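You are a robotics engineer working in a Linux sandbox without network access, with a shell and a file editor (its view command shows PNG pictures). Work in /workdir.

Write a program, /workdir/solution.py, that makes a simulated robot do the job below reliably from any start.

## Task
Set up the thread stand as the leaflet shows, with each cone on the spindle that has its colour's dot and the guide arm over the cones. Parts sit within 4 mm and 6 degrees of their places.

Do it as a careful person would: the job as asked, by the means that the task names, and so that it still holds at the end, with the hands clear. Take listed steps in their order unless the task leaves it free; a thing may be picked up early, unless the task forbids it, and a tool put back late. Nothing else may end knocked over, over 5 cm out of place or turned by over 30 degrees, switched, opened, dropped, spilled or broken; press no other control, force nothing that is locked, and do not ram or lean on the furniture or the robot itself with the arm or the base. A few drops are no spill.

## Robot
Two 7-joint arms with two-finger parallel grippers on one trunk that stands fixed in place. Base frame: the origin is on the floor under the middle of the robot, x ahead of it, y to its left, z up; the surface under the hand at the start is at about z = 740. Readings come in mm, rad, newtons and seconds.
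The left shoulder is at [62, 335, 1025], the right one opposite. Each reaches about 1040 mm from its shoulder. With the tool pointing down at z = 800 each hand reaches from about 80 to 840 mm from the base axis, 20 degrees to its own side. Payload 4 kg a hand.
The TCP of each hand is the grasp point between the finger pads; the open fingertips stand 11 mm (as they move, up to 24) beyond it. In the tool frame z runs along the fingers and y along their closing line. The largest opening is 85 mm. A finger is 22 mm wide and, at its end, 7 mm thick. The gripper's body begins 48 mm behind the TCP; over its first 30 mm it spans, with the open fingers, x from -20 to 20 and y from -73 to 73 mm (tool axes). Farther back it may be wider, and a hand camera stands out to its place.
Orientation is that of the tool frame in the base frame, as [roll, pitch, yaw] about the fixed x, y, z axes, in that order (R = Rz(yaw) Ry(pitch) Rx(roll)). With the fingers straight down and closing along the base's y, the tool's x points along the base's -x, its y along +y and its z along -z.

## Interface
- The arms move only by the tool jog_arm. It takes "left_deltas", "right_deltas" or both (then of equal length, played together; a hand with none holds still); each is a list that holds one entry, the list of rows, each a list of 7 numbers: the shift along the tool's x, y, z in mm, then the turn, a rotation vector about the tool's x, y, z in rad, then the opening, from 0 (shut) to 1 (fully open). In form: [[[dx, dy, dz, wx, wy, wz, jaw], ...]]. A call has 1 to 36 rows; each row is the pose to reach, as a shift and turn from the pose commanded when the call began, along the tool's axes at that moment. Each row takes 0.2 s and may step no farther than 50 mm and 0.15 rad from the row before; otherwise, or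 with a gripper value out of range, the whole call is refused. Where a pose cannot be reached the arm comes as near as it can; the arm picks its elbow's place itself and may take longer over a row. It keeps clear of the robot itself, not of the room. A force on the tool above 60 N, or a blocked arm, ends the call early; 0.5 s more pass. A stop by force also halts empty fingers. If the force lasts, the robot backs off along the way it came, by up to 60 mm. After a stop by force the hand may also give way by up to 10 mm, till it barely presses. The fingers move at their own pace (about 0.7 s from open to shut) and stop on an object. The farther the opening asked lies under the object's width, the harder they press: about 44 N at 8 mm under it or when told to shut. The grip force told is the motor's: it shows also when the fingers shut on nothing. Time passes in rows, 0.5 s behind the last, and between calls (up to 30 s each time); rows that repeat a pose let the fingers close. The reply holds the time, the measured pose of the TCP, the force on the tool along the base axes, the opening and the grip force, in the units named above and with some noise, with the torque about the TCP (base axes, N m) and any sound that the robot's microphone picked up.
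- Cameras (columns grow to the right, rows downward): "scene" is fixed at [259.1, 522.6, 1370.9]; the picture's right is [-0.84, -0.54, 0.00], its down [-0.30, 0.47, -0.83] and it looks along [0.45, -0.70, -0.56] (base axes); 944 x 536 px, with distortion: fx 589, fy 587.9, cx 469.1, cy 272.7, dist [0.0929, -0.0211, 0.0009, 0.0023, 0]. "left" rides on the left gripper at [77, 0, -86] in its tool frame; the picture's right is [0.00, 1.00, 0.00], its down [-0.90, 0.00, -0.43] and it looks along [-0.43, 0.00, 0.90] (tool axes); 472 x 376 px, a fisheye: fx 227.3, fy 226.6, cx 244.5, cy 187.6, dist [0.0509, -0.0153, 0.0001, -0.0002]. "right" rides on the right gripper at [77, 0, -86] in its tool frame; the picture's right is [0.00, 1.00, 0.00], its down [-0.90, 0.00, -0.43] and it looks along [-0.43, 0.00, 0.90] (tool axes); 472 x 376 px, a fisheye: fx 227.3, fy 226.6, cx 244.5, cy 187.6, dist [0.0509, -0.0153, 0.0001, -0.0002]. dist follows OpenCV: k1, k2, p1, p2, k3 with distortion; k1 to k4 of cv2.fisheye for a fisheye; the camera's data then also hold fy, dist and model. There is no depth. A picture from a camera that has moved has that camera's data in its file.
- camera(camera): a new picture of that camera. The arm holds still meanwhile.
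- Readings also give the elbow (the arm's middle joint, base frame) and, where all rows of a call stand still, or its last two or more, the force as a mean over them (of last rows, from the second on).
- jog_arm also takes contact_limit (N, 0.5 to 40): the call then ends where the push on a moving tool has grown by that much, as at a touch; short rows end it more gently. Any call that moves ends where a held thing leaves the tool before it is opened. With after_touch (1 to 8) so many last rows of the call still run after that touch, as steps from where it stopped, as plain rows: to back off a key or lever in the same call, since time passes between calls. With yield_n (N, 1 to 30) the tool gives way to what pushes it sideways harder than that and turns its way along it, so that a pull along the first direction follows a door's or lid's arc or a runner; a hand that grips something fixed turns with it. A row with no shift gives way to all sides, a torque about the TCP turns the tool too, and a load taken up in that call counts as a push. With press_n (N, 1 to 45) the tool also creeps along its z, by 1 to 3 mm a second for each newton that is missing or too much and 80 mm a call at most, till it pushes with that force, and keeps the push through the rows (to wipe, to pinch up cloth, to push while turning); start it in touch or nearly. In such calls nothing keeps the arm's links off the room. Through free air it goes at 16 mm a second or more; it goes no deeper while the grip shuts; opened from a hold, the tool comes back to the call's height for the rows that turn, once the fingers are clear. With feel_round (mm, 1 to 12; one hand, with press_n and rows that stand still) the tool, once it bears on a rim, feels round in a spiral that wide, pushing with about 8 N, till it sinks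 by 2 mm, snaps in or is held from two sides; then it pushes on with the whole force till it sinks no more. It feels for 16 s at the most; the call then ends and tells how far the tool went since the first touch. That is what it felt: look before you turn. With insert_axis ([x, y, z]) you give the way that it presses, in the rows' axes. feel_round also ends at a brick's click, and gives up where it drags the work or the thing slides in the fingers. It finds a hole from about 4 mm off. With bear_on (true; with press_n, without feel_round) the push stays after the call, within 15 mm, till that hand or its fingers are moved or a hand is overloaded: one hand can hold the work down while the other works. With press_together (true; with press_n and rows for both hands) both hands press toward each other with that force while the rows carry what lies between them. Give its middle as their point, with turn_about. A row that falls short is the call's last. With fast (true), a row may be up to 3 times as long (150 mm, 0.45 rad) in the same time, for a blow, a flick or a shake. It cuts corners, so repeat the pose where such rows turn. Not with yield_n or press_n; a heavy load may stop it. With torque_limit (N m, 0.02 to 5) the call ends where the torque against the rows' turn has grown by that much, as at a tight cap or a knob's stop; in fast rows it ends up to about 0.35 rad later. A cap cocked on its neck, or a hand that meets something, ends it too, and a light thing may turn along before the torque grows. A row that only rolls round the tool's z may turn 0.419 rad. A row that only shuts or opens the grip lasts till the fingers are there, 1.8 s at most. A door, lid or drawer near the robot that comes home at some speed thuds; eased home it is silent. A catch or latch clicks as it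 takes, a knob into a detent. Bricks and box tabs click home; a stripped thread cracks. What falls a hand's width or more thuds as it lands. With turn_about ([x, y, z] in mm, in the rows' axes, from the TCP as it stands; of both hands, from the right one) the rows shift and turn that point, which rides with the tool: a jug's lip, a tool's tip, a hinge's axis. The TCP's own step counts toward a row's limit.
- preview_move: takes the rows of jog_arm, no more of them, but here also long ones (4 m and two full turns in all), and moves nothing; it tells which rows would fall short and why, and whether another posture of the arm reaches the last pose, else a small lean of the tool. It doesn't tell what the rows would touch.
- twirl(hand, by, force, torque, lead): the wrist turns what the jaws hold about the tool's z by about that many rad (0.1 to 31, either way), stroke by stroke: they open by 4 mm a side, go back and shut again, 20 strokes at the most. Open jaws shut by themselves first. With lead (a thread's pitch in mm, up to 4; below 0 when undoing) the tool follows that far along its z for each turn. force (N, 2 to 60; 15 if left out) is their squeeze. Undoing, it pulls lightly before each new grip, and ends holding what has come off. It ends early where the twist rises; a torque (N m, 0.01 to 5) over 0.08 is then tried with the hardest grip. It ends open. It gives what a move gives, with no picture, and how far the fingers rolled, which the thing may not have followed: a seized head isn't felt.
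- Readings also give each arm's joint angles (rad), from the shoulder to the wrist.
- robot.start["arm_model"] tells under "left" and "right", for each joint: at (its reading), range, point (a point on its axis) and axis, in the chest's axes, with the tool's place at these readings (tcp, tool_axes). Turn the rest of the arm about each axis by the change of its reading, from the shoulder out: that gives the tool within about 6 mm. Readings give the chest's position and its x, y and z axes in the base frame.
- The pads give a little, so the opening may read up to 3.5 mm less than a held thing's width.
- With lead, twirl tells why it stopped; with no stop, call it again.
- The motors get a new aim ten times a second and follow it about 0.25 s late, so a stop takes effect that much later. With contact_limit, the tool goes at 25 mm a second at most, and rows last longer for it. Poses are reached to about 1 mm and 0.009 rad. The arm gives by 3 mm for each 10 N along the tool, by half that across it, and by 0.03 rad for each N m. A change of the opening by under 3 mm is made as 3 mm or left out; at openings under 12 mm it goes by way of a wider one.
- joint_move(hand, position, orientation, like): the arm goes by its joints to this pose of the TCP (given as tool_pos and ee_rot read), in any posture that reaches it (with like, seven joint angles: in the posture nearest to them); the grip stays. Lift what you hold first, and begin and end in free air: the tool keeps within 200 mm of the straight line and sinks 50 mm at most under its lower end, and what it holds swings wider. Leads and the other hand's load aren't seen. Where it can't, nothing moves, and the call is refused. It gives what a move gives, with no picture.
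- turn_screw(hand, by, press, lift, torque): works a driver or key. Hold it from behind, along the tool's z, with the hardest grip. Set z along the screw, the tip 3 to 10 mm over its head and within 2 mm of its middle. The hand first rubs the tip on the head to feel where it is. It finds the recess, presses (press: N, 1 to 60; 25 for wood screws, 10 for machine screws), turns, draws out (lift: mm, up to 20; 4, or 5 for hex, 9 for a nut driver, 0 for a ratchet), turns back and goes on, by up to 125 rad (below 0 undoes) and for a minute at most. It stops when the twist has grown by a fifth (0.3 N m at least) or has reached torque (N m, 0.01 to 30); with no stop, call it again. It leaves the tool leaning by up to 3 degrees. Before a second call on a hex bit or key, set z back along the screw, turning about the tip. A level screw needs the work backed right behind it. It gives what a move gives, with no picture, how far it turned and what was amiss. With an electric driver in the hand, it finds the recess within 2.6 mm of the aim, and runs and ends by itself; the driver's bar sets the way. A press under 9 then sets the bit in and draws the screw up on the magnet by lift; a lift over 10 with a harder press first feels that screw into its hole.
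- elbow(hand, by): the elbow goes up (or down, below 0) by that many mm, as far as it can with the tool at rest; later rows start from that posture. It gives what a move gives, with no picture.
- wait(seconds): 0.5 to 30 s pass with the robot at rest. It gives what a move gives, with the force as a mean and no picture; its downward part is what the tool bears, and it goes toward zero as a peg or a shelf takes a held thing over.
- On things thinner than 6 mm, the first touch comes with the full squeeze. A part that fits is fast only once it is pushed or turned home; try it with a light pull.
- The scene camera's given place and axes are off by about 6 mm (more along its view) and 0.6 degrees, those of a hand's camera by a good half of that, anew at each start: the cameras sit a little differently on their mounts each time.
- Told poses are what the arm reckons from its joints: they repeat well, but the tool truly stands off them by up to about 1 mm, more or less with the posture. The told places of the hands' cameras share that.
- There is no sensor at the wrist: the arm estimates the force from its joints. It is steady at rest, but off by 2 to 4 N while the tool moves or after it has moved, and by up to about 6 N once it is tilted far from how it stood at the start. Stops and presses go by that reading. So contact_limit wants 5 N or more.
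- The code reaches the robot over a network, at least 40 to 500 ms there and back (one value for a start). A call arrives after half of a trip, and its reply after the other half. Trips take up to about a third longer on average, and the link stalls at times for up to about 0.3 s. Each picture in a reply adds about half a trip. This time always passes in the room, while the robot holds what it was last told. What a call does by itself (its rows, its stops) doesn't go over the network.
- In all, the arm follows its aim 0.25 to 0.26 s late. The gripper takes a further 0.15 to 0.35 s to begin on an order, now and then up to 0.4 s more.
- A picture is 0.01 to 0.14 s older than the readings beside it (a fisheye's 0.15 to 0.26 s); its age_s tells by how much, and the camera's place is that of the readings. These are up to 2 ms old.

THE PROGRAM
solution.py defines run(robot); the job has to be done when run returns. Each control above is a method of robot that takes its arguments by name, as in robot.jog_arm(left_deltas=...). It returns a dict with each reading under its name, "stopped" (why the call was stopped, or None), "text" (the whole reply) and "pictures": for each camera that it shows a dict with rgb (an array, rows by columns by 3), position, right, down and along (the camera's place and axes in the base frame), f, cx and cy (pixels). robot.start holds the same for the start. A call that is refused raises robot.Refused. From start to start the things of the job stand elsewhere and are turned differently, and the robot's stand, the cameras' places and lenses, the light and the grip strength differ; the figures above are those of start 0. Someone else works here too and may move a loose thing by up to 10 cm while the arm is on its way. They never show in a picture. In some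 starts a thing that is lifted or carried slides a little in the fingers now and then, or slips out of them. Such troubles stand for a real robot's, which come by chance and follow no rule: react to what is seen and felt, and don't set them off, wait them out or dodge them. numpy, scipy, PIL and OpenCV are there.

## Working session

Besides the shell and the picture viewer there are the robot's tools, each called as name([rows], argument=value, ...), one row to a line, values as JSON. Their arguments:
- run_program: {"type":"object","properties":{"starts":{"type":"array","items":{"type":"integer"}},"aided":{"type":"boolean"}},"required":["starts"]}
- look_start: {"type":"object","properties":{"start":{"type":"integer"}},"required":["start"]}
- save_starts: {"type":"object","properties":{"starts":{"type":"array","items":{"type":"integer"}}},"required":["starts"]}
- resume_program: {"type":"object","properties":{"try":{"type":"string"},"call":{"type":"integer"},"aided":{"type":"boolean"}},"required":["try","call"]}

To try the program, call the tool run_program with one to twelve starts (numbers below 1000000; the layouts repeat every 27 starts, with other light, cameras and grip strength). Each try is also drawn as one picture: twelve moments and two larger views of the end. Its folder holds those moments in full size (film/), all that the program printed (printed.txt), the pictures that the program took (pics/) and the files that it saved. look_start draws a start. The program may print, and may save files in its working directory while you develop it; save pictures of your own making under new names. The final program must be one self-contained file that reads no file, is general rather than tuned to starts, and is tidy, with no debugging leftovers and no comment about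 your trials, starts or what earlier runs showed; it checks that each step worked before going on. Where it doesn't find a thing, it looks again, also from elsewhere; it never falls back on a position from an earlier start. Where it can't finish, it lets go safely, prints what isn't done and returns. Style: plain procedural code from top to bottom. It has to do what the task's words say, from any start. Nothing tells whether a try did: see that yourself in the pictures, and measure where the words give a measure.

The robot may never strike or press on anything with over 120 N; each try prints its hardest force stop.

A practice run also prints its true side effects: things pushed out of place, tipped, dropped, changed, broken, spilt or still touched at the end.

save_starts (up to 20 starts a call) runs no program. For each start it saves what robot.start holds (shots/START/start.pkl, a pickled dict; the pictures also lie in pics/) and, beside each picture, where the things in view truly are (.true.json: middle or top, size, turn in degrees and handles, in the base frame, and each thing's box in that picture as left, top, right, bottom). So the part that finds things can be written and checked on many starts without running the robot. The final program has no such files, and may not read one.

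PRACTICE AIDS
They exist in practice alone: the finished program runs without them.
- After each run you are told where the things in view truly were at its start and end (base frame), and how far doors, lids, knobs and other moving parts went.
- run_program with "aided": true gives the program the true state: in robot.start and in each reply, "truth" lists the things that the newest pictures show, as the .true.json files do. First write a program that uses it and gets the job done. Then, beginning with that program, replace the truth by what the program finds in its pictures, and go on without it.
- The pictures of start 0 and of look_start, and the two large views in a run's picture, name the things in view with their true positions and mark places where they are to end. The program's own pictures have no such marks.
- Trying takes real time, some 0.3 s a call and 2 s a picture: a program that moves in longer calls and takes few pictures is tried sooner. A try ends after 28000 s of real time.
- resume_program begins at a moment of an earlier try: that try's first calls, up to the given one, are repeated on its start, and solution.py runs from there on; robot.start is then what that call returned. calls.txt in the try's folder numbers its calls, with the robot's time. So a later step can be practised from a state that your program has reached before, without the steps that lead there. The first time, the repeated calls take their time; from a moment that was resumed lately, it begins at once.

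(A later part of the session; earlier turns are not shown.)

```bash
cd /workdir && wc -l p*_*.py && cat p1_shapes.py p2_vision.py
```

```text
  223 p1_shapes.py
  370 p2_vision.py
  311 p3_motion.py
  182 p4_survey.py
  183 p5_plan.py
  301 p6_steps.py
 1570 total
"""Sets up the thread stand: dishes, cone holders, cones, the mast, then the guide arm.

Lengths are in mm and angles in degrees. A thing is a dict with its kind, its origin p and its
axes R in the robot's base frame.
"""
import itertools

import cv2
import numpy as np
from scipy.spatial import ConvexHull
from scipy.spatial.transform import Rotation

# ---------------------------------------------------------------- shapes

TABLE = 740.0
UP = np.array([0.0, 0.0, 1.0])
HANDS = ("left", "right")
COLOURS = ("pink", "green", "yellow")
KIT = [("cone", colour, 1) for colour in COLOURS]
KIT += [("guide", "plain", 1), ("mast", "plain", 1), ("dish", "plain", 3), ("holder", "plain", 3)]

# The stand in its own frame: x along the row of spindles, y toward the socket, z from the table.
PLATE_TOP = 18.0
SPINDLE_X = (-85.33, 0.0, 85.33)
SPINDLE_Y = -14.0
SPINDLE_TOP = 88.0
DOT_Y = -53.2
SOCKET_Y = 48.3
SOCKET_TOP = 48.0
MAST_HALF = 100.0
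BAR_Y = -62.5


def spin(axis, degrees):
    return Rotation.from_euler(axis, degrees, degrees=True).as_matrix()


def turned(vector):
    return Rotation.from_rotvec(vector, degrees=True).as_matrix()


def turn_of(matrix):
    return Rotation.from_matrix(matrix).as_rotvec(degrees=True)


def angle_between(a, b):
    return float(np.degrees(np.arccos(np.clip(a @ b, -1.0, 1.0))))


def box(xs, ys, zs):
    return np.array([[x, y, z] for x in xs for y in ys for z in zs], float)


def lathe(profile, x=0.0, y=0.0, sides=32):
    """The corners of a round body from its (radius, height) pairs."""
    angles = np.linspace(0, 2 * np.pi, sides, endpoint=False)
    return np.array([[x + r * np.cos(a), y + r * np.sin(a), z] for r, z in profile for a in angles])


def planes_of(corners):
    return np.unique(ConvexHull(corners).equations.round(4), axis=0)


def hull_edges(corners, step, shade=0):
    """Points along the edges of a convex body, one row each.

    A row holds the point, the edge's direction, the outward direction, the normals of the two
    faces that meet there, and whether the picture gets lighter (1) or darker (-1) outward.
    """
    hull = ConvexHull(corners)
    rows = []
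    for face, neighbours in enumerate(hull.neighbors):
        for other in neighbours[neighbours > face]:
            first, second = hull.equations[face, :3], hull.equations[other, :3]
            if first @ second > 0.9999:
                continue
            a, b = corners[np.intersect1d(hull.simplices[face], hull.simplices[other])]
            length = np.linalg.norm(b - a)
            count = int(np.ceil(length / step))
            for share in (np.arange(count) + 0.5) / count:
                rows.append(np.r_[a + share * (b - a), (b - a) / length, first + second, first, second, shade])
    return np.array(rows)


def ring_mark(x, y, z, radius, shade, facing=1.0, count=28):
    """A circle on a face that is square to z, in the rows of hull_edges."""
    rows = []
    for a in np.linspace(0, 2 * np.pi, count, endpoint=False):
        c, s = np.cos(a), np.sin(a)
        rows.append([x + radius * c, y + radius * s, z, -s, c, 0, c, s, 0, 0, 0, facing, 0, 0, 0, shade])
    return np.array(rows)


def square_mark(x, y, z, half, shade, facing=1.0):
    """A square on a face that is square to z, in the rows of hull_edges."""
    rows = []
    for c, s in ((1, 0), (0, 1), (-1, 0), (0, -1)):
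        for t in np.linspace(-0.75, 0.75, 7) * half:
            rows.append([x + half * c - t * s, y + half * s + t * c, z, -s, c, 0, c, s, 0, 0, 0, facing, 0, 0, 0, shade])
    return np.array(rows)


def make_shape(bodies, marks=(), outlined=None, step=2.5):
    """A shape of convex bodies; the first few (outlined) are those that stand out from the table."""
    edges = [hull_edges(body, step) for body in bodies[:outlined]]
    return {
        "bodies": bodies,
        "planes": [planes_of(body) for body in bodies],
        "outline": np.vstack(edges),
        "marks": np.vstack([np.zeros((0, 16)), *marks]),
        "skin": np.unique(np.vstack([hull_edges(body, 14.0)[:, :3] for body in bodies] + bodies).round(), axis=0),
        "radius": max(np.linalg.norm(body, axis=1).max() for body in bodies),
    }


def stand_shape():
    rim = [(3.0, 7.0), (2.1, 4.9), (0.0, 4.0), (3.0, 15.0), (2.1, 17.1), (0.0, PLATE_TOP)]
    plate = np.vstack([lathe(rim, x, y, 8) for x in (-125, 125) for y in (-63, 63)])
    socket = box((-12.2, 12.2), (SOCKET_Y - 12.2, SOCKET_Y + 12.2), (PLATE_TOP, SOCKET_TOP))
    pins = [lathe([(3, PLATE_TOP), (3, SPINDLE_TOP - 6), (1, SPINDLE_TOP)], x, SPINDLE_Y, 12) for x in SPINDLE_X]
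    marks = [ring_mark(x, DOT_Y, PLATE_TOP, 6.6, 1, count=40) for x in SPINDLE_X]
    marks += [square_mark(0, SOCKET_Y, SOCKET_TOP, 12.2, 0), square_mark(0, SOCKET_Y, SOCKET_TOP, 6.7, 1)]
    marks += [hull_edges(pin, 4.0, 1) for pin in pins]
    shape = make_shape([plate, socket] + pins, marks, outlined=1, step=4.0)
    shape["outline"] = shape["outline"][shape["outline"][:, 2] > 12]
    return shape


SHAPES = {
    "stand": stand_shape(),
    "dish": make_shape(
        [lathe([(29, 0), (29, 11)], sides=64)],
        [ring_mark(0, 0, 11, 26.6, 1, count=48), ring_mark(0, 0, 1, 3.5, 0, count=20)],
    ),
    "holder": make_shape([lathe([(17.1, 0), (12.4, 42)])], [ring_mark(0, 0, 42, 3.4, 1, count=40)]),
    "cone": make_shape(
        [lathe([(21, 5), (26.5, 10), (18.6, 96.5), (11.5, 101.5)]), lathe([(19, 0), (10.7, 110)], sides=16)],
        [ring_mark(0, 0, z, radius, shade) for z, radius, shade in ((110, 8.3, 1), (110, 10.7, 0), (101.5, 11.5, 0))],
        outlined=1,
    ),
    "mast": make_shape([box((-6, 6), (-6, 6), (-MAST_HALF, MAST_HALF))], step=2.0),
    "guide": make_shape(
        [
            box((-100, 100), (BAR_Y - 7.5, BAR_Y + 7.5), (0, 8)),
            box((-5.5, 5.5), (BAR_Y, 0), (0, 8)),
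            box((-10.5, 10.5), (-10.5, 10.5), (0, 26)),
        ],
        [ring_mark(x, BAR_Y, 8.3, 5.2, -1) for x in SPINDLE_X],
    ),
}


def finger_tip(gap):
    """How far the fingertips stand beyond the TCP at an opening."""
    return float(np.interp(gap, [0, 12, 30, 45, 58, 72, 85], [24.3, 24.2, 23.3, 21.6, 19.2, 15.7, 11.2]))


def finger_bodies(gap):
    """The fingers, their links and the palm in the tool frame."""
    tip, half = finger_tip(gap), gap / 2
    bodies = [np.vstack([box((-14, 14), (-20, 20), (-49,)), box((-21, 21), (-42, 42), (-75, -95))])]
    for side in (-1, 1):
        pad = np.vstack([box((-11, 11), (half, half + 7.5), (tip,)), box((-11, 11), (half, half + 13), (tip - 6, tip - 40))])
        outer = np.vstack([box((-14, 14), (half + 1, half + 33), (tip - 44, tip - 55)), box((-14, 14), (56, 72), (-93,))])
        inner = np.vstack([box((-19.5, 19.5), (half + 1, half + 14), (tip - 39, tip - 48)), box((-19.5, 19.5), (6, 20), (-84,))])
        bodies += [body * [1, side, 1] for body in (pad, outer, inner)]
    return bodies


WRIST_BODIES = [
    lathe([(30, -80), (41, -95), (47, -150), (52, -350)], sides=12),
    box((-59, -30), (-18, 18), (-82, -132)),
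    box((64, 101), (-15, 15), (-81, -118)),
    box((35, 75), (-8, 8), (-100, -135)),
    box((35, 98), (-48, 48), (-135, -180)),
]
HAND_SHAPES = {}


def hand_shape(gap):
    key = int(round(gap))
    if key not in HAND_SHAPES:
        HAND_SHAPES[key] = make_shape(finger_bodies(key) + WRIST_BODIES, outlined=1, step=50.0)
    return HAND_SHAPES[key]


def make_thing(kind, p, R, tone="plain"):
    return {"kind": kind, "shape": SHAPES[kind], "p": np.array(p, float), "R": np.array(R, float), "tone": tone}


def to_world(thing, local):
    return thing["p"] + np.asarray(local, float) @ thing["R"].T


def to_local(thing, points):
    return (points - thing["p"]) @ thing["R"]


def distance_to(thing, points, horizon=60.0):
    """The least distance of some points from a thing; it errs on the short side."""
    local = to_local(thing, points)
    least = horizon
    for body, planes in zip(thing["shape"]["bodies"], thing["shape"]["planes"]):
        near = local[((local > body.min(0) - least) & (local < body.max(0) + least)).all(1)]
        if len(near):
            least = min(least, (near @ planes[:, :3].T + planes[:, 3]).max(1).min())
    return least


def hidden_by(thing, eye, points, margin):
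    """Which points a thing, grown by a margin, hides from the eye."""
    start, ways = to_local(thing, eye), (points - eye) @ thing["R"]
    hidden = np.zeros(len(points), bool)
    for planes in thing["shape"]["planes"]:
        room = margin - planes[:, :3] @ start - planes[:, 3]
        rate = ways @ planes[:, :3].T + 1e-9
        share = room / rate
        enter = np.where(rate < 0, share, 0.0).max(1)
        leave = np.where(rate > 0, share, 1.0).min(1)
        hidden |= np.maximum(enter, 0.0) < np.minimum(leave, 1.0)
    return hidden


# ---------------------------------------------------------------- pictures

# How each hand camera sits off its told place: a shift and a turn in the camera's axes.
MOUNTS = {hand: np.zeros(6) for hand in HANDS}
MOUNT_SLACK = np.array([4.0, 4.0, 5.0, 0.4, 0.4, 0.4])
VIEW_SLACK = np.array([0.5, 0.5, 0.5, 0.06, 0.06, 0.06])
ON_TABLE = np.array([15.0, 15.0, 0.2, 0.02, 0.02, 10.0])
FIXED = np.full(6, 1e-3)
SEEN_ON_TABLE = np.array([6.0, 6.0, 0.7, 0.05, 0.05, 5.0])
SEEN_IN_HAND = np.array([3.0, 0.8, 3.0, 0.7, 3.0, 0.7])
SEEN_STAND = np.array([3.0, 3.0, 0.8, 0.08, 0.08, 1.0])
SEEN_ON_STAND = np.array([1.0, 1.0, 1.5, 0.5, 0.5, 2.0])


def ramp(values, low, high):
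    return np.clip((values - low) / (high - low), 0, 1).astype(np.float32)


def tone_maps(image):
    """For each pixel, how much it looks like wood, like each thread colour, or colourless."""
    logs = np.log(cv2.GaussianBlur(image, (0, 0), 0.6) + 10)
    red, blue = logs[..., 0] - logs[..., 1], logs[..., 2] - logs[..., 1]
    wood = (red > 0.25) & (red < 0.55) & (blue < -0.45) & (blue > -0.9)
    level = 115.0
    if wood.sum() > 3000:
        red = red - np.clip(np.median(red[wood]) - 0.39, -0.07, 0.07)
        blue = blue - np.clip(np.median(blue[wood]) + 0.63, -0.07, 0.07)
        level = float(np.median(image[..., 1][wood]))
    tinted = ramp(-red - 0.65 * blue - 0.1 * (image[..., 0] > 247), 0.14, 0.28)
    yellow = tinted * ramp(-blue + red, 0.6, 0.85)
    pink = ramp(red + blue, 0.22, 0.4)
    rest = (1 - tinted) * (1 - pink)
    warm = ramp(red - blue, 0.42, 0.66)
    return {
        "pink": pink,
        "green": tinted - yellow,
        "yellow": yellow,
        "wood": rest * warm * ramp(-red, -0.72, -0.6),
        "plain": rest * (1 - warm),
        "light": image[..., 1] / level,
        "red": red,
        "blue": blue,
    }


def aim_view(view, own=0.0):
    """Sets a view's place from its told place, its camera's mount and its own small error."""
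    off = MOUNTS[view["hand"]] + own
    position, axes = view["told"]
    view["p"], view["R"] = position + axes @ off[:3], axes @ turned(off[3:])


def make_view(picture, hand, tool, others=()):
    """A hand camera's picture with its lens, its colour maps and the mask of its free pixels."""
    axes = Rotation.from_matrix(np.column_stack([picture["right"], picture["down"], picture["along"]])).as_matrix()
    image = picture["rgb"].astype(np.float32)
    view = {
        "hand": hand,
        "image": image,
        "told": (np.array(picture["position"], float), axes),
        "focal": np.array([picture["f"], picture["fy"]]),
        "centre": np.array([picture["cx"], picture["cy"]]),
        "lens": np.array(picture["dist"], float),
        "maps": tone_maps(image),
        "others": list(others),
    }
    aim_view(view)
    free = (cv2.blur(image.max(2), (5, 5)) > 7).astype(np.uint8)
    free = cv2.erode(free, np.ones((7, 7), np.uint8), borderValue=0)
    fingers = np.zeros_like(free)
    for body in finger_bodies(tool["gap"]):
        points = np.vstack([body, (body[:, None] + body[None]).reshape(-1, 3) / 2])
        pixels = project(view, to_world(tool, points))
        cv2.fillConvexPoly(fingers, cv2.convexHull(pixels.round().astype(np.int32)), 1)
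    spread = 5 if MOUNTS[hand].any() else 21
    view["free"] = (free > cv2.dilate(fingers, np.ones((spread, spread), np.uint8))).astype(np.float32)
    return view


def project(view, points):
    local = (points - view["p"]) @ view["R"]
    across = np.hypot(local[..., 0], local[..., 1]) + 1e-9
    angle = np.arctan2(across, local[..., 2])
    k, square = view["lens"], np.minimum(angle, 1.4) ** 2
    bent = angle * (1 + square * (k[0] + square * (k[1] + square * (k[2] + square * k[3]))))
    return local[..., :2] * (bent / across)[..., None] * view["focal"] + view["centre"]


def pick(image, pixels, method=cv2.INTER_LINEAR):
    """An image's values at an array of pixels, 0 outside it."""
    if pixels.size == 0:
        return np.zeros(pixels.shape[:-1] + image.shape[2:], np.float32)
    grid = pixels.astype(np.float32).reshape(len(pixels), -1, 2)
    return cv2.remap(image, grid, None, method).reshape(pixels.shape[:-1] + image.shape[2:])


def in_sight(view, points, blockers, margin=2.0):
    seen = pick(view["free"], project(view, points)) > 0.9
    for blocker in list(blockers) + view["others"]:
        if seen.any():
            seen[seen] = ~hidden_by(blocker, view["p"], points[seen], margin)
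    return seen


def edges_in_view(view, thing, which, blockers):
    """The points of a thing's outline or marks that a view shows, with their outward normals in it."""
    rows = thing["shape"][which]
    toward = to_local(thing, view["p"]) - rows[:, :3]
    rows = rows[((toward * rows[:, 9:12]).sum(1) > 0) != ((toward * rows[:, 12:15]).sum(1) > 0)]
    points = to_world(thing, rows[:, :3])
    outward = rows[:, 6:9] @ thing["R"].T
    seen = in_sight(view, points, [b for b in blockers if b is not thing and b is not thing.get("was")])
    if which == "outline":
        behind = points + 0.6 * outward
        seen &= ~hidden_by(thing, view["p"], view["p"] + 2 * (behind - view["p"]), -0.1)
    elif len(thing["shape"]["bodies"]) > 1:
        seen &= ~hidden_by(thing, view["p"], points, -0.5)
    rows, points, outward = rows[seen], points[seen], outward[seen]
    pixels = project(view, points)
    along = project(view, points + 0.5 * rows[:, 3:6] @ thing["R"].T) - pixels
    normals = along[:, ::-1] * [1, -1] / (np.linalg.norm(along, axis=1, keepdims=True) + 1e-9)
    normals *= np.sign((normals * (project(view, points + 0.5 * outward) - pixels)).sum(1))[:, None]
    return rows, pixels, normals


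def rim_depth(thing, view):
    """How many pixels inside its outline a thing shows its colour: thread has a sheen at its rim."""
    return 8.0 * view["focal"][0] / np.linalg.norm(thing["p"] - view["p"]) if thing["kind"] == "cone" else 1.5


def match_edges(view, thing, which, blockers, reach):
    """Seeks each edge point along its normal. Returns the points, where they show, normals and weights."""
    rows, pixels, normals = edges_in_view(view, thing, which, blockers)
    steps = np.arange(-reach - 2, reach + 2.01, 0.5)
    line = pixels[:, None] + steps[:, None] * normals[:, None]
    aside = 0.7 * (normals[:, ::-1] * [1, -1])[:, None]
    colours = sum(pick(view["image"], line + side * aside, cv2.INTER_CUBIC) for side in (-1, 0, 1)) / 3
    change = colours[:, 2:] - colours[:, :-2]
    slope = np.linalg.norm(change, axis=2)
    inner = slope[:, 3:-3]
    strength = inner / (colours[:, 4:-4].mean(2) + 40)
    strength *= (inner >= slope[:, 2:-4]) & (inner >= slope[:, 4:-2]) & (pick(view["free"], line[:, 4:-4]) > 0.9)
    if which == "outline":
        tone = pick(view["maps"][thing["tone"]], line)
        on_wood = pick(view["maps"]["wood"], line[:, -6:]).max(1, keepdims=True)
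        inside = pick(view["maps"][thing["tone"]], line[:, 4:-4] - rim_depth(thing, view) * normals[:, None])
        strength *= (0.15 + np.maximum(tone[:, :-8], inside)) * (1.15 - tone[:, 8:] * (0.3 + 0.6 * on_wood))
    else:
        darkest = colours.min(2)
        strength *= (darkest[:, 5:-3] - darkest[:, 3:-5]) * rows[:, 15:] >= 0
    ranked = np.sqrt(strength) * np.exp(-0.5 * (steps[4:-4] / reach) ** 2)
    best, every = ranked.argmax(1), np.arange(len(rows))
    before, peak, after = (slope[every, best + k] for k in (2, 3, 4))
    offsets = steps[best + 4] + 0.25 * (after - before) / np.maximum(2 * peak - before - after, 1e-3)
    weights = ramp(strength[every, best], 0.03, 0.15)
    return rows[:, :3], pixels + np.clip(offsets, -reach, reach)[:, None] * normals, normals, weights


def refine(things, views, blockers=(), reaches=(5, 3, 2, 1.5), calibrate=False):
    """Fits the poses of things, and the small errors of the views, to the edges in the pictures.

    A thing's slack tells how far it may shift and turn, along the axes and about the origin of its
    pivot. Afterwards its fit tells what share of its visible edge points the pictures bear out.
    """
    starts = [(t["p"].copy(), t["R"].copy(), t.get("pivot") or {"p": t["p"].copy(), "R": np.eye(3)}) for t in things]
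    slack = [t.get("slack", ON_TABLE) for t in things] + [v.get("slack", VIEW_SLACK) for v in views]
    slack = np.concatenate(slack + [MOUNT_SLACK if calibrate else FIXED] * 2)
    state = np.zeros(len(slack))
    blocks = state.reshape(-1, 6)
    blockers = [b for b in blockers if not any(b is t or b is t.get("was") for t in things)] + list(things)

    def settle():
        for thing, (p, R, pivot), block in zip(things, starts, blocks):
            turn = turned(pivot["R"] @ block[3:])
            thing["p"], thing["R"] = pivot["p"] + pivot["R"] @ block[:3] + turn @ (p - pivot["p"]), turn @ R
        for view, block in zip(views, blocks[len(things):]):
            aim_view(view, block + blocks[HANDS.index(view["hand"]) - 2])

    settle()
    for reach in reaches:
        matches = []
        for i, thing in enumerate(things):
            for j, view in enumerate(views):
                found = [match_edges(view, thing, which, blockers, reach) for which in ("outline", "marks")]
                matches.append((i, j, *(np.concatenate(column) for column in zip(*found))))
        for _ in range(4):
            matrix, vector = np.diag(slack ** -2.0), -state / slack ** 2
            tally = np.zeros((len(things), 2))
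            for i, j, local, targets, normals, weights in matches:
                view, pivot = views[j], starts[i][2]
                points = to_world(things[i], local)
                pixels = project(view, points)
                errors = ((targets - pixels) * normals).sum(1)
                pull = np.stack([((project(view, points + 0.1 * e) - pixels) * normals).sum(1) * 10 for e in np.eye(3)], 1)
                of_thing = np.hstack([pull @ pivot["R"], np.radians(np.cross(points - pivot["p"], pull)) @ pivot["R"]])
                of_view = -np.hstack([pull @ view["R"], np.radians(np.cross(points - view["p"], pull)) @ view["R"]])
                rates = np.hstack([of_thing, of_view, of_view])
                firsts = (6 * i, 6 * (len(things) + j), len(state) - 12 + 6 * HANDS.index(view["hand"]))
                index = np.concatenate([np.arange(first, first + 6) for first in firsts])
                trust = weights / (1 + (errors / (0.3 * reach)) ** 2)
                matrix[np.ix_(index, index)] += rates.T @ (rates * trust[:, None])
                vector[index] += rates.T @ (errors * trust)
                tally[i] += ((np.abs(errors) < 0.9) & (weights > 0.2)).sum(), len(errors)
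            state += np.linalg.solve(matrix, vector)
            settle()
    doubt = np.sqrt(np.diag(np.linalg.inv(matrix))).reshape(-1, 6)
    for thing, (good, count), spread in zip(things, tally, doubt):
        thing.update(fit=good / max(count, 1), support=int(good), doubt=spread)
    if calibrate:
        for hand, block in zip(HANDS, blocks[-2:]):
            MOUNTS[hand] = MOUNTS[hand] + block


def best_fit(thing, views, blockers):
    """A copy of a thing that is fitted to the views, from farther off if the near fit is poor."""
    best = None
    for reaches in ((3, 2, 1.5), (7, 4, 2.5, 1.5), (14, 9, 5, 3, 2, 1.5)):
        trial = dict(thing, was=thing.get("was", thing))
        refine([trial], views, blockers, reaches)
        if best is None or trial["fit"] > best["fit"] + 0.02:
            best = trial
        if best["fit"] > 0.88:
            break
    return best


# ---------------------------------------------------------------- finding things on the table

CELL = 2.5
MAP_X = np.arange(230.0, 1100.0, CELL)
MAP_Y = np.arange(-780.0, 680.0, CELL)

# How each kind can rest: its tilt, the height of its origin, of its middle, and the yaws to try.
RESTS = {
    "stand": [(np.eye(3), 0.0, PLATE_TOP, range(0, 180, 4))],
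    "dish": [(np.eye(3), 0.0, 7.0, [0])],
    "holder": [(np.eye(3), 0.0, 21.0, [0]), (spin("y", 96.4), 16.5, 15.0, range(0, 360, 20))],
    "cone": [(np.eye(3), 0.0, 50.0, [0]), (spin("y", 95.2), 27.3, 22.0, range(0, 360, 10))],
    "mast": [(spin("y", 90), 6.0, 8.0, range(0, 180, 3))],
    "guide": [(np.eye(3), 0.0, 7.0, range(0, 360, 4))],
}


def top_map(views, tone, height, xs=MAP_X, ys=MAP_Y):
    """The mean of a colour map over the views on a level plane, and which cells any view shows."""
    points = np.stack([*np.meshgrid(xs, ys, indexing="ij"), np.full((len(xs), len(ys)), TABLE + height)], -1)
    total, weights, most = (np.zeros(points.shape[:2], np.float32) for _ in range(3))
    for view in views:
        pixels, way = project(view, points), points - view["p"]
        steep = -way[..., 2] / np.linalg.norm(way, axis=2)
        weight = pick(view["free"], pixels) * (steep > 0.4) * (steep ** 3).astype(np.float32)
        values = pick(view["maps"][tone], pixels)
        total += weight * values
        weights += weight
        most = np.maximum(most, values * (weight > 0.02))
    return total / (weights + 1e-4), weights > 0.02, most


def footprint(shape, R, size):
    """The cells that a shape covers from above, with its origin in the middle."""
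    cover = np.zeros((2 * size + 1, 2 * size + 1), np.uint8)
    for body in shape["bodies"]:
        corners = ((body @ R.T)[:, 1::-1] / CELL + size) * 16
        cv2.fillConvexPoly(cover, cv2.convexHull(corners.round().astype(np.int32)), 1, shift=4)
    return cover


def likely_places(kind, tone, views, rest, count, near=None, radius=0.0):
    """Poses at which the kind's footprint matches the colour map best."""
    tilt, height, middle, yaws = rest
    shape, xs, ys = SHAPES[kind], MAP_X, MAP_Y
    if near is not None:
        xs, ys = (axis[np.abs(axis - c) < radius + shape["radius"] + 20] for axis, c in zip((xs, ys), near))
    if min(len(xs), len(ys)) < 4:
        return []
    values, seen, _ = top_map(views, tone, middle, xs, ys)
    values = np.where(seen, values, 0.4).astype(np.float32)
    size = int(shape["radius"] / CELL) + 8
    best, best_yaw = np.full(values.shape, -1.0), np.zeros(values.shape)
    for yaw in yaws:
        cover = footprint(shape, spin("z", yaw) @ tilt, size)
        core = cv2.erode(cover, np.ones((2, 2), np.uint8))
        rim = cv2.dilate(cover, np.ones((11, 11), np.uint8)) - cv2.dilate(cover, np.ones((3, 3), np.uint8))
        score = cv2.filter2D(values, -1, (core / core.sum() - rim / rim.sum()).astype(np.float32))
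        best_yaw[score > best] = yaw
        best = np.maximum(best, score)
    if near is not None:
        best[np.hypot(xs[:, None] - near[0], ys[None] - near[1]) > radius] = -1
    places = []
    while len(places) < count and best.max() > 0.25:
        i, j = np.unravel_index(best.argmax(), best.shape)
        places.append(make_thing(kind, [xs[i], ys[j], TABLE + height], spin("z", best_yaw[i, j]) @ tilt, tone))
        best[np.hypot(xs[:, None] - xs[i], ys[None] - ys[j]) < 30] = -1
    return places


def outline_score(thing, views, blockers=()):
    """The share of a thing's visible outline that has its colour inside and wood outside."""
    scores = []
    for view in views:
        _, pixels, normals = edges_in_view(view, thing, "outline", blockers)
        depth = rim_depth(thing, view)
        inside = np.maximum(*(pick(view["maps"][thing["tone"]], pixels - k * depth * normals) for k in (1, 1.7)))
        outside = pick(view["maps"]["wood"], pixels + 2.0 * normals)
        scores.append(inside * outside)
    scores = np.concatenate(scores)
    return float(scores.sum() / (len(scores) + 8))


def tone_at(views, tone, points, blockers=()):
    """The median of a colour map at some points over the views that show them; nan if none does."""
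    values = [pick(v["maps"][tone], project(v, points[in_sight(v, points, blockers)])) for v in views]
    values = np.concatenate(values)
    return float(np.median(values)) if len(values) else np.nan


def dot_tones(stand, views, blockers=()):
    """For each spindle, how much its dot shows of each thread colour."""
    hues = np.array([[0.85, 0.5], [-0.95, -0.3], [0.3, -0.95]])
    spots = [to_world(stand, lathe([(2.5, PLATE_TOP)], x, DOT_Y, 6)) for x in SPINDLE_X]
    seen = [[tone_at(views, "red", spot, blockers) - 0.03, tone_at(views, "blue", spot, blockers) + 0.08] for spot in spots]
    return np.nan_to_num(seen) @ hues.T


# Points well inside each kind, and the brightness of the colourless kinds against the wood's.
CORES = {
    "dish": lathe([(15, 6)], sides=8),
    "holder": lathe([(7, 38), (6, 21)], sides=6),
    "cone": lathe([(8, 30), (8, 55), (8, 80)], sides=4),
    "mast": box((0,), (0,), range(-90, 91, 20)),
    "guide": box((-60, -40, -20, 0, 20, 40, 60), (BAR_Y,), (4,)),
}
BRIGHTNESS = {"dish": (0.45, 1.9), "holder": (1.0, 9.0), "mast": (0.65, 9.0), "guide": (0.0, 0.85)}


def core_of(thing):
    """Points that show a thing's own colour; the mast's sides mirror the table, so they lie high."""
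    return to_world(thing, CORES[thing["kind"]]) + UP * {"mast": 5.5, "guide": 3.0}.get(thing["kind"], 0.0)


def vanished(thing, view, blockers):
    """Whether a view shows bare wood where a thing should be."""
    core = core_of(thing)
    seen = in_sight(view, core, [blocker for blocker in blockers if blocker is not thing], 5.0)
    return (pick(view["maps"]["wood"], project(view, core[seen])) > 0.6).sum() > 0.55 * len(core)


def find(kind, tone, views, blockers=(), count=1, near=None, radius=0.0):
    """The best matches for a kind of thing resting on the table, the best first."""
    found = []
    for rest in RESTS[kind]:
        for thing in likely_places(kind, tone, views, rest, count + 3, near, radius):
            if kind == "stand":
                other = dict(thing, R=thing["R"] @ spin("z", 180))
                thing = max((thing, other), key=lambda t: dot_tones(t, views).max(1).sum())
            refine([thing], views, blockers, reaches=(8, 5, 3, 2))
            thing["score"] = outline_score(thing, views, blockers)
            low, high = BRIGHTNESS.get(kind, (None, None))
            if low is not None and not low < tone_at(views, "light", core_of(thing), blockers) < high:
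                continue
            if thing["score"] > 0.55 and thing["fit"] > 0.5:
                found.append(thing)
    chosen = []
    for thing in sorted(found, key=lambda t: -t["score"] - t["fit"]):
        skin = to_world(thing, thing["shape"]["skin"])
        if all(distance_to(other, skin) > -2 and np.linalg.norm(other["p"] - thing["p"]) > 20 for other in chosen + list(blockers)):
            chosen.append(thing)
    return chosen[:count]
```

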